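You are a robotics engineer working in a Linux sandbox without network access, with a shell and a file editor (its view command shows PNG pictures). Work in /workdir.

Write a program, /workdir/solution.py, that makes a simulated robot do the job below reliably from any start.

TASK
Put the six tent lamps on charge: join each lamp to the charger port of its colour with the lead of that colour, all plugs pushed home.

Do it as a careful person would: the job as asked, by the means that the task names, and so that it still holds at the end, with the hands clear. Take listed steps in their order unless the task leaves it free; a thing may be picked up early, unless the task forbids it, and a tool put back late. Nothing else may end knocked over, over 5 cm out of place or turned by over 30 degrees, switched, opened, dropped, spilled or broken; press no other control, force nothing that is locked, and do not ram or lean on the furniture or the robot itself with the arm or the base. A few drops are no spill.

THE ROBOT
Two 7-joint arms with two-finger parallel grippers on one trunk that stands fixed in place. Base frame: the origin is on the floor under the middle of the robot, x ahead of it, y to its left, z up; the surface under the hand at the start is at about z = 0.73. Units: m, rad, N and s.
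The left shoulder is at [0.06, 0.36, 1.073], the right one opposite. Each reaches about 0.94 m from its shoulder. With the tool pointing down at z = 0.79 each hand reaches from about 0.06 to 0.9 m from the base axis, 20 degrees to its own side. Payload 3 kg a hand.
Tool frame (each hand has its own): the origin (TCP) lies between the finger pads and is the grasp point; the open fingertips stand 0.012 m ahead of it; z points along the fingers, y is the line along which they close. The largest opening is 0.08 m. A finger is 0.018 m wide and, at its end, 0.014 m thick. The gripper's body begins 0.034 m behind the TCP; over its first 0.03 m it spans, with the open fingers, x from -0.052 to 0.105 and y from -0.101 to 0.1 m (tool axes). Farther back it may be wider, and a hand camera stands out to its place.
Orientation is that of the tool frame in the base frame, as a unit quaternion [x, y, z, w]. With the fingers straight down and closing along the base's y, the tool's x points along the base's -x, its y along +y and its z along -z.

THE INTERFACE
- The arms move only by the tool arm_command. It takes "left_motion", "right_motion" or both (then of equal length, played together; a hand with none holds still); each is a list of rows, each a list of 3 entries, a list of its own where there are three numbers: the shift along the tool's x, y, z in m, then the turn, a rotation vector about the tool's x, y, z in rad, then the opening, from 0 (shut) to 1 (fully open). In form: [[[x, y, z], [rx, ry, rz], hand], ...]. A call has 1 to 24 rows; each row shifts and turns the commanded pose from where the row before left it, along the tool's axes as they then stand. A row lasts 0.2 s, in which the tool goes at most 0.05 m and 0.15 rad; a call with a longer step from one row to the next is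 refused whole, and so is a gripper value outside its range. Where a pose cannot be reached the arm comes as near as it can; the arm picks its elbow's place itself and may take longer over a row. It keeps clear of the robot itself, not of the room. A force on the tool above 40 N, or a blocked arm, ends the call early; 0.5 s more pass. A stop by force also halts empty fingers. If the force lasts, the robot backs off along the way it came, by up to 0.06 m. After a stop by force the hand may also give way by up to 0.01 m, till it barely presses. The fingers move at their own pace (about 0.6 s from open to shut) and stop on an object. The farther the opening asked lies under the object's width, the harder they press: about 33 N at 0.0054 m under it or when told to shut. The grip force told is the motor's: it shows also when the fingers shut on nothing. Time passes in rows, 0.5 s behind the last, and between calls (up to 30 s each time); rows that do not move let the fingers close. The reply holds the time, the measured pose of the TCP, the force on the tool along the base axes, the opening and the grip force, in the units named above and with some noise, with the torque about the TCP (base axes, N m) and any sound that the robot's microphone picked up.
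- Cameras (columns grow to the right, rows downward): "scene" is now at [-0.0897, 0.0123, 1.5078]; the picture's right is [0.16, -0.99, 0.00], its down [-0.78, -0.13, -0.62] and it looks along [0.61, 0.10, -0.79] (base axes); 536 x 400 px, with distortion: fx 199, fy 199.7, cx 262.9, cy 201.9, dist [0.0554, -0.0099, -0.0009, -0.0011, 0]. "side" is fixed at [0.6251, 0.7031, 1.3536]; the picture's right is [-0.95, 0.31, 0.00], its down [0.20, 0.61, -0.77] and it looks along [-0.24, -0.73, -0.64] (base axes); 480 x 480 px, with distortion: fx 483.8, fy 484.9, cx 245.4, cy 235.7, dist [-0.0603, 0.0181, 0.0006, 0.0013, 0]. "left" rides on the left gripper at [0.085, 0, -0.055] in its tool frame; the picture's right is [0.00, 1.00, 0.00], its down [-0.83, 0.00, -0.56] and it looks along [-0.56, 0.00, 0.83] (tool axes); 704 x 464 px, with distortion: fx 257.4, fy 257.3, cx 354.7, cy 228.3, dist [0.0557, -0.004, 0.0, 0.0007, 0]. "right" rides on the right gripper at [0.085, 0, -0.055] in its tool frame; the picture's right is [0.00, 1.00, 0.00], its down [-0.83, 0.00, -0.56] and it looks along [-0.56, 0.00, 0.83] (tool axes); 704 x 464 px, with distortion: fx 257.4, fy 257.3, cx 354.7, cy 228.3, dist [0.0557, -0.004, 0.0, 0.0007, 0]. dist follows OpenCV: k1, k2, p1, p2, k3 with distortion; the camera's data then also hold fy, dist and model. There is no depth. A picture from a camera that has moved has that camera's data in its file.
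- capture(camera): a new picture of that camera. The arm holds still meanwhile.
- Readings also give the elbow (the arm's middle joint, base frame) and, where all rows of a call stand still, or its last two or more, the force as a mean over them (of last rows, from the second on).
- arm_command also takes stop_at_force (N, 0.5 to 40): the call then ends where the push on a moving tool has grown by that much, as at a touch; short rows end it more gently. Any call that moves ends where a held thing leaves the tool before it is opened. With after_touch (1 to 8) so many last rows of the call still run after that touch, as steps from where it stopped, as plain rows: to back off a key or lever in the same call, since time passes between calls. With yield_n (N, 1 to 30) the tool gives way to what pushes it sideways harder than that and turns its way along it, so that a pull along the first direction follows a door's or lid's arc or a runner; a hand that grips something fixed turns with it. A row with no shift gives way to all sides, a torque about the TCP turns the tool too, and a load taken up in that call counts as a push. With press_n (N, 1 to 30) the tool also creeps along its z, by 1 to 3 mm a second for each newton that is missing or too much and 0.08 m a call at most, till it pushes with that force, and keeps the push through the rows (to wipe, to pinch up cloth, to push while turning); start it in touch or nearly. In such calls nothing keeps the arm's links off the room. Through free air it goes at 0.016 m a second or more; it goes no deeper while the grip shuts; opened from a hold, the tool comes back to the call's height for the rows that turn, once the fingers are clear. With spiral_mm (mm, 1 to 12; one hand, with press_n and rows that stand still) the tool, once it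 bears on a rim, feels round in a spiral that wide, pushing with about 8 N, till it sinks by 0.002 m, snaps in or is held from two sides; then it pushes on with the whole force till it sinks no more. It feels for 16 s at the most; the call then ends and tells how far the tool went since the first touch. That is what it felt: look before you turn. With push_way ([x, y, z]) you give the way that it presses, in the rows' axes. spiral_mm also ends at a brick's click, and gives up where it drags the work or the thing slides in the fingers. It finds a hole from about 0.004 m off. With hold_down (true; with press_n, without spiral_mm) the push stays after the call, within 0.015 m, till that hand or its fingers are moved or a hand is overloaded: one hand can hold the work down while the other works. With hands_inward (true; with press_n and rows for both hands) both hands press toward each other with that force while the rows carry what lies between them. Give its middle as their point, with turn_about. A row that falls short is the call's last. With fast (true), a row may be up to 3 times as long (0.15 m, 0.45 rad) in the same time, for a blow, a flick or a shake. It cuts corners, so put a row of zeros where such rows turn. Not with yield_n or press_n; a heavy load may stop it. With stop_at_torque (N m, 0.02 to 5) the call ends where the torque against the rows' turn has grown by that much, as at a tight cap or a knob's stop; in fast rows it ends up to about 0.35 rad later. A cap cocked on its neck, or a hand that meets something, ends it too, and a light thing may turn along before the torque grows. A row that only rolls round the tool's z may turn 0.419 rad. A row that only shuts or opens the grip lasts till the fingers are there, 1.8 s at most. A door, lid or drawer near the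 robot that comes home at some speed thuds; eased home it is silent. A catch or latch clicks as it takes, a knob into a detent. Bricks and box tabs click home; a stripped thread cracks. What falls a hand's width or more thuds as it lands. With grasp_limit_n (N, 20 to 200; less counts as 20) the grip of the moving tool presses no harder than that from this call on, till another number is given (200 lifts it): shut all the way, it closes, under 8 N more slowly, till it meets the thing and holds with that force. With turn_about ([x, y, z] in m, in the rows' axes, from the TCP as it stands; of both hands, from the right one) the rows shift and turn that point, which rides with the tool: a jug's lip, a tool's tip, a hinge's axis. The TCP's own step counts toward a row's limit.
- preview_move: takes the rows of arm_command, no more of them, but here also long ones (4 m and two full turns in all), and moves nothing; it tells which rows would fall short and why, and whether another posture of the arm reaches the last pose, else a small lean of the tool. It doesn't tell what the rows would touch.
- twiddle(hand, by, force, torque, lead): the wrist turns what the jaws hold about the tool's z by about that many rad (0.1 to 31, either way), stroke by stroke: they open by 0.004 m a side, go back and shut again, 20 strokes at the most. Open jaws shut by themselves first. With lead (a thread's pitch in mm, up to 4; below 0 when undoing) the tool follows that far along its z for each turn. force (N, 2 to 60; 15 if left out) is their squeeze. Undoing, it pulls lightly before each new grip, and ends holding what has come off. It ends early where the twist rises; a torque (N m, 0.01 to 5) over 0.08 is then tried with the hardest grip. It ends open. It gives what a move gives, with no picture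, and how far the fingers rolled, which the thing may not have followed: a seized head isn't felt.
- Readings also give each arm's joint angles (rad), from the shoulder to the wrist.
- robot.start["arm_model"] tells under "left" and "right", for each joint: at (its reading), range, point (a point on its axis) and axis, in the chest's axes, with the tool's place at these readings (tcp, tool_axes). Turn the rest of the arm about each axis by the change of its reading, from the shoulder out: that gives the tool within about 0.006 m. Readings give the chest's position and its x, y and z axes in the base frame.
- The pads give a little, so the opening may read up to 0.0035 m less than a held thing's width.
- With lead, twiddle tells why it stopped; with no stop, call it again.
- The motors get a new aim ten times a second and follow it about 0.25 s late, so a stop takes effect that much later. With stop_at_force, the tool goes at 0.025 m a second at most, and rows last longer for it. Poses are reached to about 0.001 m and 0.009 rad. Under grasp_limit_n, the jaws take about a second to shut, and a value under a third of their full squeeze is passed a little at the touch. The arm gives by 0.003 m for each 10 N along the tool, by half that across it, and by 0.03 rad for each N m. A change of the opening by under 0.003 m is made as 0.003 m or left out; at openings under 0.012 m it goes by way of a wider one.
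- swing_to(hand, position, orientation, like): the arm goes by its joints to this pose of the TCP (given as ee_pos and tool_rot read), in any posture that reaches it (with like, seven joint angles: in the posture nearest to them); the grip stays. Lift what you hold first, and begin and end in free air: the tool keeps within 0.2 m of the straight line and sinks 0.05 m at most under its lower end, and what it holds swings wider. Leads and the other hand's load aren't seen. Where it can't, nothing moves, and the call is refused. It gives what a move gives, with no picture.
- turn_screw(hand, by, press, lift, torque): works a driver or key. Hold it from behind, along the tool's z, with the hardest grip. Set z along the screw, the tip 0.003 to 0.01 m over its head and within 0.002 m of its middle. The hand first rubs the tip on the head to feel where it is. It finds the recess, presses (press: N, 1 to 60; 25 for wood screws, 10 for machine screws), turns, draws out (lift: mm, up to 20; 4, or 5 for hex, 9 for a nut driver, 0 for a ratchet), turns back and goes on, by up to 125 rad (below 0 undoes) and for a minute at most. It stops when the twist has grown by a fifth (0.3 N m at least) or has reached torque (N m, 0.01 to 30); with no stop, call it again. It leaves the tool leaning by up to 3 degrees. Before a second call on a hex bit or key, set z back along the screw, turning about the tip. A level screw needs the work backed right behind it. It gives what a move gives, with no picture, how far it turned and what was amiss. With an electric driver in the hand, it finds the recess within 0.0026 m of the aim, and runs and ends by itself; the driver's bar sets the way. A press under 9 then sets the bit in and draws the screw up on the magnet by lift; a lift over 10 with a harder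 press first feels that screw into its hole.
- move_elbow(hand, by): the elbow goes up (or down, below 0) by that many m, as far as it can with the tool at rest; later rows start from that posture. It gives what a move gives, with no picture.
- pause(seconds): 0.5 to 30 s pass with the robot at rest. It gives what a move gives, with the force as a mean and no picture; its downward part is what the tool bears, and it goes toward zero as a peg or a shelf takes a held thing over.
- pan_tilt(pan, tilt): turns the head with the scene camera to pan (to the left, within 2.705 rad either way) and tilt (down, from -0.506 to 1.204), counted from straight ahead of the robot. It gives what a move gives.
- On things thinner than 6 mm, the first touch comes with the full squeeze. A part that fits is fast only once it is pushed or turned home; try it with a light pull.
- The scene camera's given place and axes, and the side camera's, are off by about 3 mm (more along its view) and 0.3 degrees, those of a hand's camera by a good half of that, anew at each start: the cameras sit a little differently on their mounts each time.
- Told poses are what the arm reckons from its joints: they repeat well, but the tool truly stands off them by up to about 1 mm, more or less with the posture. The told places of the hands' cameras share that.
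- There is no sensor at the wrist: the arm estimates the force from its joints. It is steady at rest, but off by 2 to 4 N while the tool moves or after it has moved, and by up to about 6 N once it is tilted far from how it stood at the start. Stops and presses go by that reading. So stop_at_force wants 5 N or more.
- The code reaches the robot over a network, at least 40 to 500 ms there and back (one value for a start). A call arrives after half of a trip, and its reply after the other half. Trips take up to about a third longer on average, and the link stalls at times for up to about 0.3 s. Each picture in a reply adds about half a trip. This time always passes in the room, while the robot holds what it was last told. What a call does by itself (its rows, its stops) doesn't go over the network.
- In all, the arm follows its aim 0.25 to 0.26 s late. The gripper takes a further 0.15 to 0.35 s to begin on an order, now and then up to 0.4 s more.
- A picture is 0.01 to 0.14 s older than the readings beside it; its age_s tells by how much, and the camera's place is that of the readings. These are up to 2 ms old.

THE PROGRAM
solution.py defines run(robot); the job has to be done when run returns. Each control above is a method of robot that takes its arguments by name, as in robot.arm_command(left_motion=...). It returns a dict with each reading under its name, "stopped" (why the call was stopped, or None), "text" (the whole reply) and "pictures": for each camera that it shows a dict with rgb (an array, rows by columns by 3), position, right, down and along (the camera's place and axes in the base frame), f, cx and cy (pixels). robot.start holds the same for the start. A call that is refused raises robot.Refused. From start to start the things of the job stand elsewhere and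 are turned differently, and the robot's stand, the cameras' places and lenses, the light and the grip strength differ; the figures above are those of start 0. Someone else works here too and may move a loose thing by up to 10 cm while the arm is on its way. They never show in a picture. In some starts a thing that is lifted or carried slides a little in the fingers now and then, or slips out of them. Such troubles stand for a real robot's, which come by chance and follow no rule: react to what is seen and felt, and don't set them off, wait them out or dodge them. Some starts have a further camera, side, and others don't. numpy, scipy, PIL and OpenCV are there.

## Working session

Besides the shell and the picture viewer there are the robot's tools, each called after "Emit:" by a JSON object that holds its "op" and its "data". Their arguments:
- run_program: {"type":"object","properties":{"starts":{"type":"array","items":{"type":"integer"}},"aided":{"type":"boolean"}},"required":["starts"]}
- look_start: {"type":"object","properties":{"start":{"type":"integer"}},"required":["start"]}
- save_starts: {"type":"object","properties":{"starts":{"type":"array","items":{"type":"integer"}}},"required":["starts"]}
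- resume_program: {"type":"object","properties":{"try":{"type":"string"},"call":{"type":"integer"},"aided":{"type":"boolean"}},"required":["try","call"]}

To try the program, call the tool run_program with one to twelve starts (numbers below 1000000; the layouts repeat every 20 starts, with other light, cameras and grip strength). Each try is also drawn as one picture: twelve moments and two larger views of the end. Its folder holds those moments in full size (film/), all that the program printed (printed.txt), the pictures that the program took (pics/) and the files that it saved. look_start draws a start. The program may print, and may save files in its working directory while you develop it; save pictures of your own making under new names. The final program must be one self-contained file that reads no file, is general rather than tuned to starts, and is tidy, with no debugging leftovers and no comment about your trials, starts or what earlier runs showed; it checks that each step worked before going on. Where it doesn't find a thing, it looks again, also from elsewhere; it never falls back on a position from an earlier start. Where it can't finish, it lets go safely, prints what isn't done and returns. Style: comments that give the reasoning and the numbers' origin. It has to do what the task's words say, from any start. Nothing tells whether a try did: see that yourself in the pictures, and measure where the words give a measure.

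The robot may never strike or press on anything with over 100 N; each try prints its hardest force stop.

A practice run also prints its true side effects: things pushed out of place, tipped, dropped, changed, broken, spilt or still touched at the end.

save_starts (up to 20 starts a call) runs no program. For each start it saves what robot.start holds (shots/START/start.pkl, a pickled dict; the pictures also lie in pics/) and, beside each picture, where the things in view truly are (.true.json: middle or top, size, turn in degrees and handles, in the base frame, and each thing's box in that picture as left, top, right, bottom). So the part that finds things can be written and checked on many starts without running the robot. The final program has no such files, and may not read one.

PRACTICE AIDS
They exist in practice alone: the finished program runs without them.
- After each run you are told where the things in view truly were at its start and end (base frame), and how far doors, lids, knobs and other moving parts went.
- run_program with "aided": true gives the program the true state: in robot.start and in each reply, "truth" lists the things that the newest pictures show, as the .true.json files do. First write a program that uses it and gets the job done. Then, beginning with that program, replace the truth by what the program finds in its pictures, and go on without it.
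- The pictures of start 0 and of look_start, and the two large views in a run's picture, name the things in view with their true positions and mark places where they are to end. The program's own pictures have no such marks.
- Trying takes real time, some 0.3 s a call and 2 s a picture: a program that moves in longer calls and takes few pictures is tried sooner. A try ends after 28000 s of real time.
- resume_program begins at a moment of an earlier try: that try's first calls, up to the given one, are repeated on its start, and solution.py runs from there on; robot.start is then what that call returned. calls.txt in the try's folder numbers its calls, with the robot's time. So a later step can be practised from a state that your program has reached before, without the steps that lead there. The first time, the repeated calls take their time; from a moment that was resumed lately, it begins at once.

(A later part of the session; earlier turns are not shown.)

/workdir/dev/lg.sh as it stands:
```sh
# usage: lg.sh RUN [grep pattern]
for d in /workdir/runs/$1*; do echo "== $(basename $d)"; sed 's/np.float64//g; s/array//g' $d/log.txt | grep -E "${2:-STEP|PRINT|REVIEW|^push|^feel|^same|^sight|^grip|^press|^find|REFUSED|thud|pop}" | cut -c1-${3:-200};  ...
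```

```bash
cd /workdir; bash dev/lg.sh 020_start1 "" 150; bash dev/lg.sh 020_start2 "" 150
```

```text
== 020_start1
find_row [0.5796 0.052  0.799 ] 12 mounts [([-0.7,  0.5, -0.6,  2.5, -3.6, -1.8]), ([ 0.5, -0.9,  0.7, -1.6, -4.7, -0.9])]
STEP connect left ('port', 'white') cost 0.49 at [0.417 0.042] buried 0 lean 45 call 12
same_plug [ 1.2 -0.9] 0 q0.94
same_plug [ 0.5 -0.4] -0 q0.89
sight_hole ('port', 'white') [0.  0.2 0. ] calls 2
feel_for_hole ('port', 'white') face 1.1 peck [0. 0.] sank 2.8
push True depth 9.5
STEP connect right ('lamp', 'white') cost 0.56 at [0.402 0.126] buried - lean 35 call 42
same_plug [0.6 0.2] 0 q0.92
same_plug [1.1 1.5] 4 q0.66
sight_hole ('lamp', 'white') [ 0.  -0.1  0. ] calls 2
feel_for_hole ('lamp', 'white') face 0.0 peck [0. 0.] sank 3.1
push True depth 9.2
STEP connect left ('port', 'yellow') cost 1.87 at [0.335 0.174] buried 0 lean 45 call 67
PRINT yellow lead: the hand could not get there
STEP connect left ('port', 'yellow') cost 1.95 at [0.366 0.188] buried 0 lean 45 call 73
PRINT yellow lead: the hand could not get there
STEP move_lead left ('port', 'blue') cost 2.2 at [0.473 0.385] buried 0 lean 0 call 79
STEP connect left ('port', 'blue') cost 0.69 at [0.378 0.501] buried 0 lean 45 call 94
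PRINT blue lead: the hand could not get there
STEP connect left ('port', 'blue') cost 0.75 at [0.337 0.542] buried 0 lean 45 call 100
PRINT blue lead: the hand could not get there
STEP connect left ('port', 'green') cost 2.74 at [0.342 0.031] buried 1 lean 45 call 106
same_plug [0.9 1.8] -2 q0.97
same_plug [ 0.1 -0.7] -0 q0.92
sight_hole ('port', 'green') [0.  0.1 0. ] calls 2
feel_for_hole ('port', 'green') face 0.3 peck [0. 0.] sank 2.7
push True depth 9.6
STEP connect left ('lamp', 'green') cost 0.41 at [0.413 0.293] buried - lean 35 call 136
same_plug [0.2 0.5] 1 q0.97
same_plug [ 0.6 -0.3] 0 q0.94
sight_hole ('lamp', 'green') [ 0.  -0.1  0. ] calls 2
feel_for_hole ('lamp', 'green') face -0.0 peck [0. 0.] sank 3.5
push True depth 9.6
STEP connect right ('port', 'orange') cost 0.68 at [ 0.4   -0.026] buried 0 lean 45 call 161
same_plug [0.7 1.1] -0 q0.95
same_plug [ 3.3 -0.8] -7 q0.75
sight_hole ('port', 'orange') [ 0. -0.  0.] calls 2
feel_for_hole ('port', 'orange') face 1.3 peck [0. 0.] sank 2.7
push True depth 9.6
STEP connect right ('lamp', 'orange') cost 0.53 at [0.422 0.101] buried - lean 35 call 195
same_plug [-0.1 -0.6] -0 q0.95
same_plug [1.8 0.1] -3 q0.89
sight_hole ('lamp', 'orange') [ 0.  -0.1  0. ] calls 2
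feel_for_hole ('lamp', 'orange') face 1.4 peck [0. 0.] sank 2.6
push True depth 9.6
STEP move_lead right ('port', 'red') cost 2.09 at [ 0.444 -0.305] buried 0 lean 0 call 220
STEP connect left ('port', 'red') cost 1.1 at [0.394 0.02 ] buried 0 lean 45 call 235
same_plug [1.3 2.1] -1 q0.95
same_plug [-0.7  1. ] 3 q0.86
sight_hole ('port', 'red') [0.  0.2 0. ] calls 2
feel_for_hole ('port', 'red') face -0.8 peck [0. 0.] sank 2.2
push True depth 9.3
STEP connect left ('lamp', 'red') cost 0.44 at [ 0.413 -0.039] buried - lean 35 call 265
same_plug [0.9 0.6] 2 q0.96
same_plug [ 0.7 -0. ] -0 q0.94
sight_hole ('lamp', 'red') [0.  0.1 0. ] calls 2
feel_for_hole ('lamp', 'red') face 0.7 peck [0. 0.] sank 3.3
push True depth 9.6
STEP move_lead left ('port', 'yellow') cost 2.65 at [0.333 0.271] buried 0 lean 0 call 290
STEP connect left ('port', 'yellow') cost 0.63 at [0.39  0.244] buried 0 lean 45 call 305
same_plug [0.7 0. ] 1 q0.93
same_plug [0.7 0.6] 1 q0.94
sight_hole ('port', 'yellow') [0.  0.2 0. ] calls 2
feel_for_hole ('port', 'yellow') face 1.8 peck [0. 0.] sank 2.6
push True depth 9.7
STEP lay_again left ('port', 'yellow') cost 4.5 at [0.579 0.034] buried 0 lean 0 call 336
grip_standing ('port', 'yellow')
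   #342 t=661/1407 l [0.5694 0.0336 0.8362 | 0 -45 0] e[ 0.2 -0.6 -0.6] F[0.2, 0.2, -1.5] w0.0122 q[-1.3 -1.2  2.1  2.1  1.9  0.2 -0.5]  ['heard: pop'
sight_hole ('port', 'yellow') [0.  0.1 0. ] calls 2
feel_for_hole ('port', 'yellow') face -0.1 peck [0. 0.] sank 2.8
push True depth 8.7
STEP connect left ('lamp', 'yellow') cost 0.9 at [ 0.423 -0.081] buried - lean 35 call 364
same_plug [0.7 1.1] 1 q0.93
same_plug [-0.1  0.1] -1 q0.93
sight_hole ('lamp', 'yellow') [0.  0.1 0. ] calls 2
feel_for_hole ('lamp', 'yellow') face -0.3 peck [0. 0.] sank 3.0
push True depth 9.6
STEP move_lead left ('port', 'blue') cost 2.74 at [0.353 0.461] buried 0 lean 0 call 389
PRINT blue lead: the hand was held up
STEP connect left ('port', 'blue') cost 0.65 at [0.396 0.528] buried 0 lean 45 call 401
same_plug [0.7 1.1] -1 q0.97
same_plug [-0.5 -0.6] 0 q0.94
sight_hole ('port', 'blue') [0. 0. 0.] calls 6
feel_for_hole ('port', 'blue') face 0.5 peck [0. 0.] sank 2.6
push True depth 8.3
STEP connect left ('lamp', 'blue') cost 0.56 at [0.411 0.212] buried - lean 35 call 435
same_plug [0. 0.] -0 q0.96
same_plug [ 0.6 -0.2] 1 q0.92
sight_hole ('lamp', 'blue') [0.  0.1 0. ] calls 2
feel_for_hole ('lamp', 'blue') face -0.0 peck [0. 0.] sank 2.6
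push True depth 9.6
STEP none 12
PRINT All six lamps are on charge.
== 020_start2
find_row [0.7767 0.0413 0.799 ] 12 mounts [([ 1. , -1.1,  2. ,  0.5, -1.3,  1.3]), ([-0.6,  0.2, -0.9,  0.9, -0.1,  3.5])]
STEP connect left ('port', 'white') cost 3.24 at [0.617 0.16 ] buried 0 lean 45 call 12
same_plug [0.7 0. ] 1 q0.94
same_plug [-1.  0.] -1 q0.84
sight_hole ('port', 'white') [0.  0.3 0. ] calls 2
feel_for_hole ('port', 'white') face 1.2 peck [0. 0.] sank 2.7
push True depth 9.7
STEP lay_again right ('port', 'white') cost 4.91 at [ 0.778 -0.012] buried 0 lean 0 call 43
grip_standing ('port', 'white')
   #49 t=81/168 r [0.7657 -0.0112 0.8355 | 0 -45 0] e[-2.4  1.2 -1.3] F[0.6, -0.5, -0.3] w0.0124 q[-0.2  1.1  0.9  1.5 -2.   0.8  1.6]  ['heard: pop']
sight_hole ('port', 'white') [0.  0.2 0. ] calls 2
feel_for_hole ('port', 'white') face -0.6 peck [0. 0.] sank 2.5
push True depth 9.3
STEP connect right ('lamp', 'white') cost 2.48 at [ 0.604 -0.149] buried - lean 35 call 72
same_plug [0.9 0.4] 1 q0.89
same_plug [-4.9 -3.5] 1 q0.77
sight_hole ('lamp', 'white') [ 0.  -0.5  0. ] calls 2
feel_for_hole ('lamp', 'white') face -2.8 peck [0. 0.] sank 3.1
push True depth 9.0
STEP connect left ('port', 'yellow') cost 1.89 at [0.585 0.097] buried 0 lean 45 call 101
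same_plug [ 0.1 -1.3] -0 q0.95
PRINT yellow lead: something is under the fingers
STEP connect left ('port', 'yellow') cost 1.86 at [0.551 0.098] buried 0 lean 45 call 110
same_plug [-0.2 -0.7] 1 q0.92
same_plug [-0.6  0.2] -0 q0.94
sight_hole ('port', 'yellow') [0.  0.2 0. ] calls 2
feel_for_hole ('port', 'yellow') face 1.3 peck [0. 0.] sank 2.8
push True depth 9.8
STEP connect left ('lamp', 'yellow') cost 1.13 at [0.607 0.19 ] buried - lean 35 call 141
same_plug [0.6 0.3] 2 q0.91
same_plug [ 4.6 -0.6] 3 q0.91
sight_hole ('lamp', 'yellow') [0.  0.6 0. ] calls 2
feel_for_hole ('lamp', 'yellow') face 1.2 peck [0. 0.] sank 2.3
push True depth 9.4
STEP move_lead left ('port', 'blue') cost 3.53 at [0.694 0.344] buried 0 lean 0 call 170
STEP connect left ('port', 'blue') cost 2.23 at [0.575 0.251] buried 0 lean 45 call 185
same_plug [ 0.8 -0.3] 2 q0.94
same_plug [-0.3  1.1] -0 q0.92
sight_hole ('port', 'blue') [0.  0.3 0. ] calls 2
feel_for_hole ('port', 'blue') face 1.9 peck [0. 0.] sank 2.8
push True depth 9.7
STEP lay_again left ('port', 'blue') cost 4.76 at [0.776 0.06 ] buried 0 lean 0 call 216
grip_standing ('port', 'blue')
   #222 t=387/868 l [0.7670 0.0592 0.8364 | -0 -45 -0] e[ 0.1 -0.3 -0.4] F[-1.7, 1.3, 0.2] w0.0124 q[-0.3  1.1  0.9  1.6 -2.   0.8  1.7]  ['heard: pop
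sight_hole ('port', 'blue') [0.  0.2 0. ] calls 2
feel_for_hole ('port', 'blue') face -0.5 peck [0. 0.] sank 2.3
push True depth 9.3
STEP connect left ('lamp', 'blue') cost 1.43 at [0.58  0.193] buried - lean 35 call 245
same_plug [0.6 0.2] -0 q0.97
same_plug [ 1.5 -0. ] -1 q0.90
sight_hole ('lamp', 'blue') [0.  0.2 0. ] calls 2
feel_for_hole ('lamp', 'blue') face 1.3 peck [0. 0.] sank 2.6
push True depth 9.7
STEP move_lead right ('port', 'red') cost 4.06 at [ 0.701 -0.236] buried 0 lean 0 call 271
PRINT red lead: something is under the fingers
STEP connect left ('port', 'green') cost 6.3 at [ 0.533 -0.054] buried 2 lean 35 call 280
same_plug [-0.  1.] -1 q0.96
same_plug [ 0.9 -0.6] -1 q0.87
sight_hole ('port', 'green') [ 0.  -0.1  0. ] calls 2
feel_for_hole ('port', 'green') face 1.8 peck [0. 0.] sank 2.7
push True depth 9.4
STEP lay_again left ('port', 'green') cost 4.58 at [0.775 0.131] buried 0 lean 0 call 309
grip_standing ('port', 'green')
   #315 t=546/1271 l [0.7653 0.1306 0.8370 | -0 -45 -0] e[-0.3 -0.5  0.2] F[-3.2, 1.0, -1.8] w0.0124 q[-0.5  1.1  0.9  1.7 -2.1  0.7  1.7]  ['heard: p
sight_hole ('port', 'green') [0.  0.8 0. ] calls 2
feel_for_hole ('port', 'green') face -0.1 peck [0. 0.] sank 2.8
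push True depth 9.5
STEP connect left ('lamp', 'green') cost 0.71 at [0.607 0.274] buried - lean 35 call 339
same_plug [0.4 0.1] 1 q0.97
same_plug [0.5 0.7] -0 q0.85
sight_hole ('lamp', 'green') [0.  0.4 0. ] calls 2
feel_for_hole ('lamp', 'green') face 0.6 peck [0. 0.] sank 2.6
push True depth 9.3
STEP connect right ('port', 'orange') cost 2.4 at [ 0.622 -0.081] buried 0 lean 45 call 365
same_plug [1.8 1.9] -0 q0.95
PRINT orange lead: something is under the fingers
STEP connect right ('port', 'orange') cost 2.51 at [ 0.65  -0.102] buried 0 lean 45 call 374
same_plug [1.8 2.1] 0 q0.93
same_plug [-0.1 -0.1] 0 q0.94
sight_hole ('port', 'orange') [0.  0.3 0. ] calls 2
feel_for_hole ('port', 'orange') face -1.2 peck [0. 0.] sank 2.1
push True depth 9.4
STEP connect right ('lamp', 'orange') cost 0.78 at [ 0.597 -0.211] buried - lean 35 call 406
same_plug [ 0.2 -0.1] -0 q0.95
same_plug [ 0.  -0.6] 1 q0.92
sight_hole ('lamp', 'orange') [ 0. -0.  0.] calls 2
feel_for_hole ('lamp', 'orange') face 1.3 peck [0. 0.] sank 3.0
push True depth 9.7
STEP move_lead right ('port', 'red') cost 6.83 at [ 0.703 -0.237] buried 0 lean 0 call 431
STEP connect left ('port', 'red') cost 1.52 at [0.545 0.008] buried 0 lean 45 call 446
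same_plug [0.5 0.4] -0 q0.96
same_plug [-0.2 -0.3] 0 q0.95
sight_hole ('port', 'red') [0.  0.3 0. ] calls 2
feel_for_hole ('port', 'red') face 2.7 peck [0. 0.] sank 2.9
push False depth 5.7
grip_standing ('port', 'red')
push True depth 12.0
STEP lay_again left ('port', 'red') cost 4.67 at [0.776 0.095] buried 0 lean 0 call 486
grip_standing ('port', 'red')
   #492 t=849/1972 l [0.7671 0.0951 0.8363 | 0 -45 0] e[ 0.7 -0.4 -0.5] F[0.4, 1.1, 0.2] w0.0124 q[-0.4  1.1  0.9  1.6 -2.1  0.7  1.7]  ['heard: pop']
sight_hole ('port', 'red') [0. 0. 0.] calls 6
feel_for_hole ('port', 'red') face -0.5 peck [0. 0.] sank 2.6
push False depth 8.0
grip_standing ('port', 'red')
push False depth 5.5
grip_standing ('port', 'red')
push True depth 5.3
STEP lay_again left ('port', 'red') cost 6.17 at [0.776 0.095] buried 0 lean 0 call 539
grip_standing ('port', 'red')
   #545 t=927/2311 l [0.7665 0.0957 0.8363 | 0 -45 0] e[ 0.1  0.2 -0.5] F[0.1, 1.5, 2.6] w0.0124 q[-0.4  1.1  0.9  1.6 -2.1  0.7  1.7]  ['heard: pop']
sight_hole ('port', 'red') [0.  0.1 0. ] calls 2
feel_for_hole ('port', 'red') face -1.4 peck [0. 0.] sank 2.7
push True depth 9.1
STEP connect left ('lamp', 'red') cost 1.2 at [0.622 0.273] buried - lean 35 call 568
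same_plug [0.1 0.1] 0 q0.95
same_plug [0.8 0.9] -0 q0.91
sight_hole ('lamp', 'red') [0.  0.8 0. ] calls 2
feel_for_hole ('lamp', 'red') face 1.0 peck [0. 0.] sank 2.8
push True depth 9.8
STEP none 12
PRINT All six lamps are on charge.
```

```bash
cd /workdir; bash dev/lg.sh 020_start3 "" 150; ls runs/020_start1 | grep -v pkl; grep -h -i "force" runs/020_start*/log.txt | grep -v stop_at_force | cut -c1-400 | head
```

```text
== 020_start3
find_row [0.6285 0.0499 0.799 ] 12 mounts [([ 0.1, -1.3, -1.1, -0.2, -0.4,  5.4]), ([ 0.2, -0.8,  1.4,  0.5,  1.5,  7.5])]
STEP connect left ('port', 'green') cost 0.8 at [ 0.385 -0.012] buried 0 lean 45 call 12
same_plug [0.2 1.1] -1 q0.96
same_plug [ 0.5 -0.1] -0 q0.94
sight_hole ('port', 'green') [0.  0.2 0. ] calls 2
feel_for_hole ('port', 'green') face 1.0 peck [0. 0.] sank 2.7
push True depth 9.2
STEP connect left ('lamp', 'green') cost 0.38 at [ 0.456 -0.005] buried - lean 35 call 42
same_plug [ 0.2 -0.6] -6 q0.94
same_plug [3.8 2.1] -6 q0.86
sight_hole ('lamp', 'green') [ 0.  -0.2  0. ] calls 2
feel_for_hole ('lamp', 'green') face 0.7 peck [3. 0.] sank 1.9
push False depth 5.3
grip_standing ('lamp', 'green')
push True depth 9.7
STEP connect right ('port', 'orange') cost 0.88 at [ 0.458 -0.065] buried 0 lean 45 call 78
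same_plug [0.7 0. ] -1 q0.94
same_plug [ 0.7 -0.1] -1 q0.93
sight_hole ('port', 'orange') [ 0.  -0.7  0. ] calls 2
feel_for_hole ('port', 'orange') face 1.6 peck [0. 0.] sank 2.7
push True depth 9.5
STEP connect right ('lamp', 'orange') cost 0.6 at [ 0.47  -0.185] buried - lean 35 call 108
same_plug [-1.2 -1. ] 1 q0.94
same_plug [0.8 0.7] -1 q0.94
sight_hole ('lamp', 'orange') [ 0.  -0.2  0. ] calls 2
feel_for_hole ('lamp', 'orange') face -0.7 peck [0. 0.] sank 2.8
push True depth 9.3
STEP connect left ('port', 'yellow') cost 1.73 at [0.38  0.074] buried 0 lean 45 call 133
same_plug [-0.7 -0.8] 1 q0.94
PRINT yellow lead: something is under the fingers
STEP connect left ('port', 'yellow') cost 1.82 at [0.413 0.078] buried 0 lean 45 call 142
same_plug [-0.5 -0.7] 0 q0.92
same_plug [-0.6  0.8] -0 q0.95
sight_hole ('port', 'yellow') [0.  0.5 0. ] calls 2
feel_for_hole ('port', 'yellow') face 1.2 peck [0. 0.] sank 2.6
push True depth 9.2
STEP lay_again left ('port', 'yellow') cost 4.5 at [0.629 0.032] buried 0 lean 0 call 173
grip_standing ('port', 'yellow')
   #179 t=302/618 l [0.6193 0.0321 0.8363 | 0 -45 -0] e[-0.  -0.2 -0.5] F[-0.2, -0.4, 1.3] w0.0124 q[ 1.7  1.3 -1.1  2.   1.8  0.2 -0.4]  ['heard: pop
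sight_hole ('port', 'yellow') [0.  0.2 0. ] calls 2
feel_for_hole ('port', 'yellow') face 1.6 peck [0. 0.] sank 2.5
push True depth 9.5
STEP connect left ('lamp', 'yellow') cost 0.53 at [ 0.449 -0.077] buried - lean 35 call 202
same_plug [-0.5  0.3] -1 q0.91
same_plug [2.6 0.5] -2 q0.92
sight_hole ('lamp', 'yellow') [ 0.  -0.1  0. ] calls 2
feel_for_hole ('lamp', 'yellow') face 1.2 peck [0. 0.] sank 3.4
push True depth 9.5
STEP connect left ('port', 'white') cost 1.27 at [0.459 0.067] buried 0 lean 45 call 230
same_plug [0.2 1. ] 1 q0.88
same_plug [-1.3 -2.9] 1 q0.68
sight_hole ('port', 'white') [0.  0.4 0. ] calls 2
feel_for_hole ('port', 'white') face -1.9 peck [0. 0.] sank 2.7
push True depth 8.5
STEP connect right ('lamp', 'white') cost 1.29 at [0.466 0.13 ] buried - lean 35 call 262
same_plug [2.2 1.9] 4 q0.87
PRINT white lead: something is under the fingers
STEP connect left ('lamp', 'white') cost 3.05 at [0.461 0.13 ] buried - lean 35 call 271
same_plug [1. 2.] 2 q0.90
same_plug [-2.5  1. ] -0 q0.80
sight_hole ('lamp', 'white') [0.  0.2 0. ] calls 2
feel_for_hole ('lamp', 'white') face -2.2 peck [0. 0.] sank 2.6
push True depth 9.2
STEP move_lead right ('port', 'red') cost 2.1 at [ 0.546 -0.257] buried 0 lean 0 call 301
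STEP connect right ('port', 'red') cost 0.44 at [0.412 0.023] buried 0 lean 45 call 316
same_plug [1.7 0.2] 0 q0.94
same_plug [ 0.5 -0.4] -0 q0.95
sight_hole ('port', 'red') [ 0.  -0.1  0. ] calls 2
feel_for_hole ('port', 'red') face -0.2 peck [0. 0.] sank 2.6
push True depth 9.2
STEP connect left ('lamp', 'red') cost 0.36 at [ 0.437 -0.046] buried - lean 35 call 345
same_plug [-1.   0.7] 1 q0.95
same_plug [1.6 1.4] -0 q0.88
sight_hole ('lamp', 'red') [ 0.  -0.1  0. ] calls 2
feel_for_hole ('lamp', 'red') face 1.6 peck [0. 0.] sank 3.2
push True depth 9.6
STEP move_lead left ('port', 'blue') cost 2.2 at [0.497 0.366] buried 0 lean 0 call 370
STEP connect left ('port', 'blue') cost 0.66 at [0.417 0.181] buried 0 lean 45 call 385
same_plug [ 0.7 -0.7] 2 q0.94
same_plug [-0.1  1. ] 0 q0.93
sight_hole ('port', 'blue') [0.  0.2 0. ] calls 2
feel_for_hole ('port', 'blue') face 0.9 peck [0. 0.] sank 2.8
push True depth 9.4
STEP lay_again left ('port', 'blue') cost 4.5 at [0.628 0.068] buried 0 lean 0 call 416
grip_standing ('port', 'blue')
   #422 t=720/1683 l [0.6189 0.0680 0.8367 | -0 -45 -0] e[ 0.3 -0.1 -0.1] F[-0.4, 0.1, 1.5] w0.0124 q[ 1.4  0.9 -0.9  2.3 -0.1 -0.3  1. ]  ['heard: po
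sight_hole ('port', 'blue') [0.  0.3 0. ] calls 2
feel_for_hole ('port', 'blue') face -0.3 peck [0. 0.] sank 2.7
push True depth 9.5
STEP connect right ('lamp', 'blue') cost 0.46 at [ 0.468 -0.078] buried - lean 35 call 445
same_plug [-0.6 -0. ] 1 q0.97
same_plug [0.5 1.1] -1 q0.86
sight_hole ('lamp', 'blue') [ 0.  -0.3  0. ] calls 2
feel_for_hole ('lamp', 'blue') face -0.7 peck [0. 0.] sank 2.7
push True depth 9.8
STEP none 12
PRINT All six lamps are on charge.
calls.txt
film
film.png
log.txt
pics
printed.txt
solution.py
   #174 t=314/652 l [0.6201 0.0400 0.8152 | 0 -45 0] e[-0.8  0.5  6.4] F[1.2, 0.9, 2.7] w0.0124 q[-1.4 -1.3  2.1  1.9  1.9  0.2 -0.5]  ['heard: snap', 'stopped in row 1 (left hand): the force on the tool passed its limit at 40 N (the readings are from after the stop); the commanded pose is now the measured one']
```

```bash
cd /workdir; sed 's/np.float64//g; s/array//g' runs/020_start1/log.txt | awk '/call 67$/,/call 106$/' | cut -c1-420 | head -70
```

```text
STEP connect left ('port', 'yellow') cost 1.87 at [0.335 0.174] buried 0 lean 45 call 67
   #68 t=122/248 r [0.4002 -0.5490 1.1001 | -0 20 -0] e[0.2 1.  0.1] F[0.4, -0.8, -0.3] w0.0191 q[-0.2 -0.3 -0.2  2.3 -0.2  1.5 -0.3]  ['left hand out of reach, approached as far as the arm can: row 14 (row 14: joint 4 at its end (1 is at the shoulder); short by 0.013 m and 0.105 rad)']
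   #68 t=122/248 l [0.3471 0.2172 0.9709 | 100 43 0] e[ 28.8   6.  168.6] F[-0.1, -0.6, -0.6] w0.0191 q[-0.1 -0.7  0.4  3.   1.3  1.   1. ]  ['left hand out of reach, approached as far as the arm can: row 14 (row 14: joint 4 at its end (1 is at the shoulder); short by 0.013 m and 0.105 rad)']
PRINT yellow lead: the hand could not get there
   #69 t=122/249 l [0.3462 0.2178 1.0099 | 100 43 0] e[-0.9  0.6 -0.1] F[-0.7, 0.2, -1.3] w0.0191 q[-0.1 -0.8  0.3  3.   1.2  1.1  1.2]  
   #70 t=126 swing_to left el[0.07 0.35 1.4 ] q[ 0.1 -0.2  0.1  2.4  0.1  1.2  0.2] 
   #71 t=129/254 l [0.5626 0.2506 0.9795 | 0 32 0] e[ 0.1 -1.4  1.2] F[0.7, -2.7, -1.1] w0.0191 q[0.1 0.3 0.1 1.8 0.1 1.5 0.2]  
   #71 t=129/254 r [0.5626 -0.1494 0.9792 | -0 32 0] e[ 0.1 -1.4  0.9] F[0.2, -0.7, -0.9] w0.0191 q[0.2 0.4 0.1 1.7 0.1 1.6 0.3]  
   look left 72
   look right 73
STEP connect left ('port', 'yellow') cost 1.95 at [0.366 0.188] buried 0 lean 45 call 73
   #74 t=138/266 r [0.4002 -0.5496 1.1001 | -0 20 0] e[0.2 0.4 0.1] F[0.8, 0.3, 1.1] w0.0191 q[-0.1 -0.3 -0.3  2.3 -0.2  1.5 -0.3]  ['left hand out of reach, approached as far as the arm can: row 15 (row 15: joint 4 at its end (1 is at the shoulder); short by 0.013 m and 0.122 rad)']
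   #74 t=138/266 l [0.3621 0.2257 0.9704 | 107 44 0] e[ 12.5   0.6 168.1] F[0.8, -0.4, -0.4] w0.0191 q[-0.1 -0.7  0.3  3.   1.4  0.9  1.1]  ['left hand out of reach, approached as far as the arm can: row 15 (row 15: joint 4 at its end (1 is at the shoulder); short by 0.013 m and 0.122 rad)']
PRINT yellow lead: the hand could not get there
   #75 t=139/268 l [0.3621 0.2265 1.0095 | 107 44 0] e[ 0.   0.8 -0.5] F[-0.1, -0.3, 0.0] w0.0191 q[-0.1 -0.8  0.3  3.   1.2  0.9  1.2]  
   #76 t=142 swing_to left el[0.07 0.35 1.4 ] q[ 0.1 -0.2  0.1  2.4  0.1  1.2  0.2] 
   #77 t=145/273 l [0.5624 0.2520 0.9778 | -0 32 0] e[-0.1  0.  -0.5] F[1.4, -0.6, -0.2] w0.0191 q[0.1 0.3 0.1 1.8 0.1 1.5 0.2]  
   #77 t=145/273 r [0.5625 -0.1487 0.9780 | 0 32 -0] e[-0.  -0.7 -0.3] F[0.1, -0.7, -0.9] w0.0191 q[0.2 0.4 0.1 1.7 0.1 1.6 0.3]  
   look left 78
   look right 79
STEP move_lead left ('port', 'blue') cost 2.2 at [0.473 0.385] buried 0 lean 0 call 79
   #80 t=152/286 r [0.4003 -0.5502 1.0999 | -0 20 0] e[ 0.3 -0.2 -0.1] F[0.8, -0.6, -1.1] w0.0191 q[-0.2 -0.3 -0.3  2.3 -0.2  1.5 -0.3]  
   #80 t=152/286 l [0.4792 0.3844 0.8125 | -8 -12 -0] e[-0.4  0.1 -0.6] F[-0.1, -0.6, 0.1] w0.0263 q[-0.1  0.2  0.1  2.7  0.6 -0.  -0.7]  
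   look left 81
   #82 t=154/289 l [0.4791 0.3855 0.7573 | -8 -12 -0] e[-0.4  0.   0.1] F[1.1, -1.1, 0.3] w0.0263 q[-0.3  0.5  0.3  2.7  0.6 -0.2 -0.8]  
   #83 t=156/292 l [0.4813 0.3850 0.7439 | -8 -12 -0] e[-0.3 -0.2  0.8] F[1.3, -1.3, 1.3] w0.0263 q[-0.3  0.5  0.3  2.6  0.6 -0.2 -0.8] {'stop_at_force': 8} ["stopped in row 4 (left hand): the force on the tool changed by as much as was asked; the commanded pose now lies on the row's line, as far along as the tool got"]
   #84 t=157/295 l [0.4813 0.3849 0.7441 | -8 -12 -0] e[ 0.  -0.1  0.2] F[1.2, -1.6, 1.7] w0.0018 q[-0.3  0.5  0.3  2.6  0.6 -0.2 -0.8]  
   #85 t=158/300 l [0.4806 0.3849 0.8635 | -8 -12 -0] e[-0.7 -0.1 -0.4] F[1.6, -1.7, -0.6] w0.0018 q[ 0.1  0.  -0.2  2.8  0.3  0.1 -0.4]  
   #86 t=163/313 l [0.3893 0.2502 1.0369 | -8 -0 0] e[-1.2  0.2 -0.6] F[0.8, -1.5, 0.7] w0.0018 q[ 0.3 -0.6  0.1  2.7  0.   1.   0.1]  
   #87 t=166/323 l [0.3895 0.2495 0.9773 | -8 -0 0] e[-1.  -0.5 -0.2] F[0.5, -2.1, 1.3] w0.0018 q[ 0.3 -0.5  0.1  2.8  0.1  0.8  0.1]  
   #88 t=169/332 l [0.3908 0.4021 0.7594 | -8 -0 0] e[ 0.3 -0.1 -0.6] F[-0.7, -0.4, 0.2] w0.0018 q[-0.1  0.3  0.   2.9  0.2 -0.  -0.4]  
   #89 t=170/335 l [0.3897 0.4021 0.7594 | -8 -0 0] e[-0.8 -0.1 -0.6] F[-0.5, -0.2, 0.1] w0.0259 q[-0.1  0.3  0.   2.9  0.2 -0.  -0.4]  
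   #90 t=172/343 l [0.3895 0.4016 1.0090 | -8 -0 0] e[-1.  -0.6 -1. ] F[0.5, -1.0, -1.6] w0.0259 q[ 0.  -0.6 -0.1  2.8 -0.1  0.9 -0.2]  
   #91 t=174 swing_to left el[0.07 0.35 1.4 ] q[ 0.1 -0.2  0.1  2.4  0.1  1.2  0.2] 
   #92 t=176/352 l [0.5628 0.2516 0.9785 | -0 32 0] e[ 0.3 -0.4  0.2] F[0.5, -1.8, -1.2] w0.0198 q[0.1 0.3 0.1 1.8 0.1 1.5 0.2]  
   #92 t=176/352 r [0.5636 -0.1483 0.9784 | -0 32 0] e[ 1.1 -0.3  0.1] F[0.5, -2.2, -0.1] w0.0191 q[0.2 0.4 0.1 1.7 0.1 1.5 0.3]  
   look left 93
   look right 94
STEP connect left ('port', 'blue') cost 0.69 at [0.378 0.501] buried 0 lean 45 call 94
   #95 t=184/364 r [0.4001 -0.5498 1.0999 | 0 20 0] e[ 0.1  0.2 -0.1] F[0.4, -0.5, 0.6] w0.0191 q[-0.2 -0.3 -0.2  2.3 -0.2  1.5 -0.3]  ['left hand out of reach, approached as far as the arm can: row 16 (row 16: joint 4 at its end (1 is at the shoulder); short by 0.017 m and 0.122 rad)']
   #95 t=184/364 l [0.3697 0.4528 0.9692 | -113 44 0] e[ 12.  -12.7 166.9] F[1.2, -1.7, -0.2] w0.0198 q[ 0.5 -0.8 -0.6  3.  -1.4  1.1 -1. ]  ['left hand out of reach, approached as far as the arm can: row 16 (row 16: joint 4 at its end (1 is at the shoulder); short by 0.017 m and 0.122 rad)']
PRINT blue lead: the hand could not get there
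   #96 t=185/365 l [0.3696 0.4527 1.0109 | -113 44 0] e[-0.1 -0.1  0.9] F[0.7, -1.7, -0.7] w0.0198 q[ 0.5 -0.9 -0.5  3.  -1.3  1.2 -1.1]  
   #97 t=188 swing_to left el[0.07 0.35 1.4 ] q[ 0.1 -0.2  0.1  2.4  0.1  1.2  0.2] 
   #98 t=191/370 l [0.5626 0.2518 0.9780 | -0 32 -0] e[ 0.1 -0.2 -0.3] F[0.0, -2.4, 0.1] w0.0198 q[0.1 0.3 0.1 1.8 0.1 1.5 0.2]  
   #98 t=191/370 r [0.5641 -0.1484 0.9793 | 0 32 0] e[ 1.6 -0.4  1. ] F[0.1, -1.8, 0.1] w0.0191 q[0.2 0.4 0.1 1.7 0.1 1.6 0.3]  
   look left 99
   look right 100
STEP connect left ('port', 'blue') cost 0.75 at [0.337 0.542] buried 0 lean 45 call 100
   #101 t=199/383 r [0.4004 -0.5498 1.0999 | -0 20 0] e[ 0.4  0.2 -0.1] F[0.4, -0.8, -0.7] w0.0191 q[-0.2 -0.3 -0.2  2.3 -0.2  1.5 -0.3]  ['left hand out of reach, approached as far as the arm can: row 13 (row 13: joint 4 at its end (1 is at the shoulder); short by 0.005 m and 0.035 rad)']
   #101 t=199/383 l [0.3357 0.4962 0.9711 | -96 45 0] e[  3.6  -5.1 168.8] F[1.1, -1.2, -0.7] w0.0198 q[ 0.3 -0.8 -0.5  3.  -1.3  1.2 -0.9]  ['left hand out of reach, approached as far as the arm can: row 13 (row 13: joint 4 at its end (1 is at the shoulder); short by 0.005 m and 0.035 rad)']
PRINT blue lead: the hand could not get there
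   #102 t=200/385 l [0.3354 0.4960 1.0087 | -96 44 0] e[-0.3 -0.2 -1.3] F[0.3, -1.4, -0.7] w0.0198 q[ 0.4 -0.9 -0.5  3.  -1.2  1.3 -1. ]  
   #103 t=203 swing_to left el[0.07 0.35 1.4 ] q[ 0.1 -0.2  0.1  2.4  0.1  1.2  0.2] 
   #104 t=206/392 l [0.5620 0.2520 0.9781 | 0 32 -0] e[-0.5  0.  -0.2] F[-1.3, -1.3, -0.6] w0.0198 q[0.1 0.3 0.1 1.8 0.1 1.5 0.2]  
   #104 t=206/392 r [0.5640 -0.1479 0.9790 | 0 32 -0] e[1.5 0.1 0.7] F[0.5, -1.3, -0.3] w0.0191 q[0.2 0.4 0.2 1.7 0.1 1.6 0.3]  
   look left 105
   look right 106
STEP connect left ('port', 'green') cost 2.74 at [0.342 0.031] buried 1 lean 45 call 106
```

```bash
cd /workdir; sed 's/np.float64//g; s/array//g' runs/020_start1/log.txt | awk '/call 389$/,/call 401$/' | cut -c1-420; sed 's/np.float64//g; s/array//g' runs/020_start2/log.txt | awk '/call 446$/,/call 568$/' | cut -c1-175 | sed -n '17,50p;62,105p'
```

```text
STEP move_lead left ('port', 'blue') cost 2.74 at [0.353 0.461] buried 0 lean 0 call 389
   #390 t=752/1630 r [0.3992 -0.5493 1.1003 | 1 20 -0] e[-0.8  0.7  0.3] F[-0.2, -0.5, -0.1] w0.0198 q[-0.2 -0.3 -0.2  2.3 -0.2  1.5 -0.4]  
   #390 t=752/1630 l [0.3569 0.4659 0.8134 | 55 -12 -0] e[ 0.3 -0.3  0.3] F[-0.3, -0.5, -0.1] w0.0263 q[ 0.   0.1 -0.6  2.9 -1.5  0.   1.9]  
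   look left 391
   #392 t=756/1636 l [0.3550 0.4637 0.7583 | 55 -12 0] e[ 0.5 -0.2  1.1] F[-0.1, -0.6, -0.3] w0.0263 q[-1.7  0.6  1.   2.8 -2.   0.6  2.1]  
   #393 t=758/1640 l [0.3559 0.4658 0.7439 | 55 -12 -0] e[0.2 0.2 0.8] F[-0.3, -0.9, -1.3] w0.0263 q[-1.7  0.7  1.   2.8 -2.   0.7  2.1] {'stop_at_force': 8} ["stopped in row 4 (left hand): the force on the tool changed by as much as was asked; the commanded pose now lies on the row's line, as far along as the tool got"]
   #394 t=759/1642 l [0.3559 0.4658 0.7439 | 55 -12 -0] e[0. 0. 0.] F[-0.3, -0.9, -1.3] w0.0018 q[-1.7  0.7  1.   2.8 -2.   0.7  2.1]  
   #395 t=760/1646 l [0.3558 0.4654 0.7941 | 55 -12 -0] e[ -0.1  -0.4 -69.8] F[0.4, -1.1, -0.9] w0.0018 q[-1.9  0.5  1.2  2.8 -1.8  0.5  2. ]  ["left hand out of reach, approached as far as the arm can: row 2 (row 2: the arm would meet the robot's body; short by 0.03 m and 0.0 rad)"]
PRINT blue lead: the hand was held up
   #396 t=761/1650 l [0.3558 0.4656 0.7941 | 55 -12 -0] e[0.  0.2 0. ] F[0.4, -0.9, -0.6] w0.0256 q[-1.9  0.5  1.2  2.8 -1.8  0.5  2. ]  
   #397 t=763/1652 l [0.3561 0.4656 0.8168 | 55 -12 -0] e[   0.3    0.2 -193.2] F[1.2, -1.8, 0.0] w0.0256 q[-1.5  0.1  1.   2.9 -1.5  0.2  1.9]  ["left hand out of reach, approached as far as the arm can: row 1 (row 1: the arm would meet the robot's body; short by 0.02 m and 0.0 rad)"]
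   #398 t=767 swing_to left el[0.07 0.35 1.4 ] q[ 0.1 -0.2  0.1  2.4  0.1  1.2  0.2] 
   #399 t=771/1663 l [0.5629 0.2514 0.9785 | -0 32 0] e[ 0.4 -0.6  0.2] F[0.0, -2.5, -0.4] w0.0198 q[0.1 0.3 0.1 1.8 0.1 1.5 0.2]  
   #399 t=771/1663 r [0.5563 -0.1472 0.9771 | 0 33 -0] e[-6.2  0.8 -1.2] F[0.1, 0.0, -0.2] w0.0198 q[0.2 0.4 0.2 1.7 0.1 1.5 0.3]  
   look left 400
   look right 401
STEP connect left ('port', 'blue') cost 0.65 at [0.396 0.528] buried 0 lean 45 call 401
   #460 t=806/1888 l [0.7466 0.1455 0.9001 | -0 -45 0] e[-0.5  0.3 -0.6] F[-0.9, 2.0, 0.6] w0.0124 q[-0.6  1.   1.   1.8 -2.   0.7  1.6]  
   #461 t=807/1891 l [0.7659 0.0958 0.8808 | -0 -45 0] e[-1.2  0.6  0.1] F[-0.6, 1.3, 1.7] w0.0124 q[-0.5  1.1  1.   1.7 -2.   0.8  1.6]  
   look left 462
sight_hole ('port', 'red') [0.  0.3 0. ] calls 2
   #463 t=809/1896 l [0.7553 0.0959 0.8350 | -0 -45 0] e[-1.8  0.4 -0.7] F[-1.2, 0.7, 1.8] w0.0124 q[-0.4  1.1  1.   1.7 -2.1  0.8  1.7]  
   #464 t=811/1902 l [0.7560 0.0960 0.8284 | -0 -45 0] e[-1.1  0.5 14.7] F[-0.6, 1.9, 1.5] w0.0124 q[-0.4  1.1  1.   1.7 -2.1  0.8  1.7] {'stop_at_force': 8} ["stopped in row 
   #465 t=813/1909 l [0.7665 0.0964 0.8255 | 0 -45 0] e[-0.6  0.9  2.1] F[-6.3, 6.1, 7.6] w0.0124 q[-0.4  1.1  0.9  1.6 -2.1  0.8  1.7]  
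feel_for_hole ('port', 'red') face 2.7 peck [0. 0.] sank 2.9
   #466 t=814/1911 l [0.7665 0.0961 0.8246 | 0 -45 0] e[-0.6  0.6  4.2] F[-7.7, 7.1, 12.1] w0.0124 q[-0.4  1.1  0.9  1.6 -2.1  0.8  1.7]  
   #467 t=815/1912 l [0.7664 0.0961 0.8242 | 0 -46 0] e[-0.7  0.6  6.8] F[-8.8, 7.7, 17.3] w0.0124 q[-0.4  1.1  0.9  1.6 -2.1  0.8  1.7]  
   #468 t=816/1914 l [0.7666 0.0960 0.8237 | 0 -46 0] e[-0.5  0.5  9.3] F[-9.1, 8.0, 20.5] w0.0124 q[-0.4  1.1  0.9  1.6 -2.1  0.8  1.7]  
   #469 t=816/1916 l [0.7666 0.0959 0.8233 | 0 -46 0] e[-0.5  0.4 11.9] F[-10.1, 7.8, 25.2] w0.0124 q[-0.4  1.1  0.9  1.6 -2.1  0.8  1.7]  
   #470 t=817/1918 l [0.7663 0.0962 0.8227 | 0 -46 0] e[-0.8  0.7 14.3] F[-8.5, 8.0, 30.5] w0.0124 q[-0.4  1.1  0.9  1.6 -2.1  0.8  1.7]  
   #471 t=818/1920 l [0.7664 0.0962 0.8227 | 0 -46 0] e[0.1 0.  0. ] F[-2.0, 1.5, 4.1] w0.0124 q[-0.4  1.1  0.9  1.6 -2.1  0.8  1.7]  
push False depth 5.7
   #472 t=819/1923 l [0.7663 0.0961 0.8218 | 0 -46 0] e[ 0.  -0.1 -0.9] F[-2.8, 1.4, 1.9] w0.0225 q[-0.4  1.1  0.9  1.6 -2.1  0.7  1.7]  
   #473 t=820/1924 l [0.7661 0.0954 0.8209 | -0 -45 -0] e[-0.3 -0.1 -0.1] F[-1.2, 2.2, 1.6] w0.0225 q[-0.4  1.1  0.9  1.6 -2.1  0.7  1.7]  
   #474 t=821/1926 l [0.7664 0.0964 0.8209 | -0 -45 -0] e[ 0.   0.9 -0.1] F[-1.6, 4.3, 2.4] w0.0124 q[-0.4  1.1  0.9  1.6 -2.1  0.7  1.7]  
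grip_standing ('port', 'red')
   #475 t=822/1929 l [0.7665 0.0963 0.8210 | -0 -45 0] e[0.1 0.8 3. ] F[-2.5, 5.8, 7.5] w0.0124 q[-0.4  1.1  0.9  1.6 -2.1  0.7  1.7]  
   #476 t=823/1931 l [0.7664 0.0962 0.8209 | 0 -45 0] e[0.  0.7 5.9] F[-4.4, 6.7, 13.4] w0.0124 q[-0.4  1.1  0.9  1.6 -2.1  0.7  1.7]  
   #477 t=824/1934 l [0.7667 0.0962 0.8164 | 0 -45 0] e[0.3 0.7 4.4] F[-4.2, 7.2, 11.6] w0.0124 q[-0.4  1.1  0.9  1.6 -2.1  0.7  1.7]  ['heard: snap']
   #478 t=824/1936 l [0.7667 0.0962 0.8164 | 0 -45 0] e[0.3 0.7 7.4] F[-4.4, 7.5, 16.9] w0.0124 q[-0.4  1.1  0.9  1.6 -2.1  0.7  1.7]  
   #479 t=825/1938 l [0.7666 0.0963 0.8164 | 0 -45 0] e[-0.1  0.1  0. ] F[-1.1, 3.2, 3.6] w0.0124 q[-0.4  1.1  0.9  1.6 -2.1  0.7  1.7]  
push True depth 12.0
   #480 t=827/1941 l [0.7665 0.0962 0.8162 | 0 -45 0] e[-0.2  0.  -0.2] F[-1.5, 2.1, 0.8] w0.0223 q[-0.4  1.1  0.9  1.6 -2.1  0.7  1.7]  
   #481 t=828/1942 l [0.7176 0.0949 0.8358 | 0 -45 0] e[ 0.9 -1.3 -0.6] F[-2.6, 0.7, 2.9] w0.0223 q[-0.5  1.   1.   1.8 -2.2  0.8  1.8]  
   #482 t=830/1944 l [0.7177 0.0954 1.0101 | 0 -45 0] e[ 1.  -0.8  0.1] F[-1.2, 0.1, 1.4] w0.0223 q[-0.6  0.8  1.2  1.9 -1.8  0.8  1.5]  
   #483 t=833 swing_to left el[0.25 0.33 1.34] q[0.2 0.4 0.  1.6 0.  1.4 0.1] 
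   #484 t=836/1950 l [0.6815 0.2548 0.9784 | 0 32 0] e[0.8 0.1 0.1] F[-0.8, 1.6, 1.6] w0.0193 q[0.1 0.7 0.  1.2 0.1 1.8 0.1]  
   #484 t=836/1950 r [0.6678 -0.1848 0.9787 | -0 32 -0] e[-0.5  0.1  0.4] F[-0.4, 1.1, -1.0] w0.0196 q[0.2 0.7 0.  1.2 0.1 1.8 0.2]  
   look left 485
   look right 486
STEP lay_again left ('port', 'red') cost 4.67 at [0.776 0.095] buried 0 lean 0 call 486
   #496 t=862/2024 l [0.5371 0.2254 1.1752 | 0 0 -0] e[ 1.2 -0.1  0.2] F[1.5, 2.8, 3.3] w0.0124 q[-1.4  0.7  2.   2.  -0.6  1.5  0.8]  
   #497 t=865/2039 l [0.6317 0.1730 1.0345 | 0 -0 0] e[ 0.8 -0.5 -0.5] F[0.4, -1.2, 1.1] w0.0124 q[-0.9  0.7  1.4  1.9 -0.8  1.3  0.8]  
   #498 t=866 move_elbow left el[0.31 0.53 1.21] q[-0.9  1.2  1.7  1.8 -1.1  1.6  1. ] 
   #499 t=868/2057 l [0.7464 0.1453 0.9006 | 0 -45 0] e[ 0.  -0.2 -0.4] F[-1.7, 1.4, 1.4] w0.0124 q[-0.8  1.3  1.3  1.9 -2.2  1.   1.4]  
   #500 t=869/2063 l [0.7671 0.0962 0.8809 | 0 -45 0] e[ 0.7  0.7 -0.1] F[-2.5, 0.4, 2.0] w0.0124 q[-0.6  1.3  1.3  1.7 -2.2  1.   1.5]  
   look left 501
   #502 t=872/2081 l [0.7668 0.0960 0.8805 | 0 -45 0] e[ 0.4  0.5 -0.5] F[-2.3, 2.4, 2.5] w0.0124 q[-0.6  1.3  1.3  1.7 -2.2  1.   1.5]  
   look left 503
   #504 t=874/2099 l [0.7669 0.0959 0.8802 | 0 -45 0] e[ 0.5  0.4 -0.8] F[-0.4, 3.3, 0.9] w0.0124 q[-0.6  1.3  1.3  1.7 -2.2  1.   1.5]  
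   look left 505
sight_hole ('port', 'red') [0. 0. 0.] calls 6
   #506 t=876/2107 l [0.7562 0.0953 0.8359 | 0 -45 0] e[-0.2 -0.2 -0.1] F[1.7, 0.9, 1.0] w0.0124 q[-0.6  1.4  1.2  1.7 -2.3  1.   1.5]  
   #507 t=878/2117 l [0.7565 0.0956 0.8255 | 0 -45 0] e[ 0.1  0.1 11.5] F[0.4, 0.8, 1.9] w0.0124 q[-0.6  1.4  1.2  1.7 -2.3  1.   1.5] {'stop_at_force': 8} ["stopped in row 7 
   #508 t=880/2131 l [0.7671 0.0964 0.8229 | 0 -45 0] e[0.7 0.9 2.4] F[-1.7, 2.9, 8.9] w0.0124 q[-0.5  1.4  1.2  1.7 -2.3  0.9  1.5]  
feel_for_hole ('port', 'red') face -0.5 peck [0. 0.] sank 2.6
   #509 t=881/2135 l [0.7670 0.0969 0.8216 | 0 -46 0] e[0.6 1.4 4.1] F[-1.2, 3.3, 11.0] w0.0124 q[-0.5  1.4  1.2  1.7 -2.3  0.9  1.5]  
   #510 t=882/2139 l [0.7670 0.0967 0.8208 | 0 -46 0] e[0.6 1.2 6.3] F[-2.2, 3.9, 14.9] w0.0124 q[-0.5  1.4  1.2  1.7 -2.3  0.9  1.5]  
   #511 t=883/2143 l [0.7671 0.0964 0.8184 | 0 -46 0] e[0.7 0.9 6.9] F[-2.4, 4.5, 16.8] w0.0124 q[-0.5  1.4  1.2  1.7 -2.3  0.9  1.5]  
   #512 t=884/2149 l [0.7670 0.0964 0.8181 | 0 -46 0] e[0.6 0.9 9.6] F[-3.5, 5.6, 21.8] w0.0124 q[-0.5  1.4  1.2  1.7 -2.3  0.9  1.5]  
   #513 t=884/2154 l [0.7669 0.0964 0.8171 | 0 -46 0] e[ 0.5  0.9 11.6] F[-3.8, 6.1, 27.3] w0.0124 q[-0.5  1.4  1.2  1.7 -2.3  0.9  1.5]  
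   #514 t=885/2160 l [0.7668 0.0964 0.8175 | 0 -46 1] e[-0.1  0.   0.4] F[-2.5, 1.5, 5.2] w0.0124 q[-0.5  1.4  1.2  1.7 -2.3  0.9  1.5]  
push False depth 8.0
   #515 t=886/2167 l [0.7665 0.0955 0.8178 | -0 -46 1] e[-0.4 -0.9  0.7] F[-2.6, -0.2, 4.7] w0.0221 q[-0.5  1.4  1.2  1.7 -2.3  0.9  1.5]  
   #516 t=887/2172 l [0.7668 0.0956 0.8206 | -0 -45 0] e[ 0.4  0.1 -0.4] F[-1.0, 1.8, 1.2] w0.0223 q[-0.5  1.4  1.2  1.7 -2.3  0.9  1.5]  
   #517 t=888/2177 l [0.7669 0.0965 0.8206 | -0 -45 0] e[ 0.5  1.  -0.4] F[0.5, 5.1, 1.6] w0.0124 q[-0.5  1.4  1.2  1.7 -2.3  0.9  1.5]  
grip_standing ('port', 'red')
   #518 t=889/2180 l [0.7668 0.0965 0.8206 | 0 -45 0] e[0.4 1.  2.6] F[-0.2, 5.9, 7.2] w0.0124 q[-0.5  1.4  1.2  1.7 -2.3  1.   1.5]  
   #519 t=890/2183 l [0.7667 0.0965 0.8206 | 0 -45 0] e[0.3 1.  5.6] F[-1.0, 6.9, 12.6] w0.0124 q[-0.5  1.4  1.2  1.7 -2.3  1.   1.5]  
   #520 t=891/2186 l [0.7666 0.0965 0.8205 | 0 -46 0] e[0.2 1.  8.5] F[-1.8, 7.5, 18.3] w0.0124 q[-0.5  1.4  1.2  1.7 -2.3  0.9  1.5]  
   #521 t=892/2192 l [0.7667 0.0963 0.8200 | 0 -46 0] e[ 0.3  0.8 11. ] F[-2.4, 8.0, 23.1] w0.0124 q[-0.5  1.4  1.2  1.7 -2.3  0.9  1.5]  
   #522 t=892/2195 l [0.7666 0.0962 0.8198 | 0 -46 0] e[ 0.2  0.7 13.8] F[-3.1, 8.6, 27.1] w0.0124 q[-0.5  1.4  1.2  1.7 -2.3  0.9  1.5]  
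   #523 t=893/2199 l [0.7666 0.0962 0.8200 | 0 -46 0] e[0.  0.  0.2] F[-0.5, 3.6, 2.5] w0.0124 q[-0.5  1.4  1.2  1.7 -2.3  0.9  1.5]  
push False depth 5.5
   #524 t=894/2205 l [0.7667 0.0963 0.8200 | 0 -46 0] e[0.1 0.1 0.2] F[-0.9, 2.9, 1.7] w0.0223 q[-0.5  1.4  1.2  1.7 -2.3  0.9  1.5]  
   #525 t=895/2209 l [0.7660 0.0951 0.8213 | 0 -45 -0] e[-0.4 -0.4  0.3] F[-0.8, 3.8, 1.0] w0.0223 q[-0.5  1.4  1.2  1.7 -2.3  0.9  1.5]  
   #526 t=896/2216 l [0.7662 0.0963 0.8214 | 0 -45 0] e[-0.2  0.8  0.4] F[-1.9, 5.2, 1.8] w0.0124 q[-0.5  1.4  1.2  1.7 -2.3  0.9  1.5]  
grip_standing ('port', 'red')
   #527 t=897/2220 l [0.7661 0.0963 0.8214 | 0 -45 -0] e[-0.3  0.8  3.4] F[-2.9, 6.2, 7.8] w0.0124 q[-0.5  1.4  1.2  1.7 -2.3  0.9  1.5]  
   #528 t=898/2224 l [0.7660 0.0963 0.8214 | 0 -45 0] e[-0.4  0.8  6.4] F[-3.6, 7.0, 13.6] w0.0124 q[-0.5  1.4  1.2  1.7 -2.3  0.9  1.5]  
   #529 t=899/2228 l [0.7659 0.0963 0.8213 | 0 -46 0] e[-0.5  0.8  9.3] F[-3.9, 7.6, 19.3] w0.0124 q[-0.5  1.4  1.2  1.7 -2.3  0.9  1.5]  
   #530 t=900/2233 l [0.7659 0.0963 0.8208 | 0 -46 0] e[-0.5  0.8 11.8] F[-4.5, 8.1, 24.5] w0.0124 q[-0.5  1.4  1.2  1.7 -2.3  0.9  1.5]  
   #531 t=900/2237 l [0.7655 0.0961 0.8194 | 0 -46 0] e[-0.9  0.6 13.4] F[-5.7, 9.0, 28.0] w0.0126 q[-0.5  1.4  1.2  1.7 -2.3  0.9  1.5]  ['heard: snap']
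   #532 t=901/2243 l [0.7654 0.0958 0.8202 | 0 -46 0] e[-0.1 -0.3  0.8] F[-1.2, 3.9, 2.8] w0.0124 q[-0.5  1.4  1.2  1.7 -2.3  1.   1.5]  
push True depth 5.3
```

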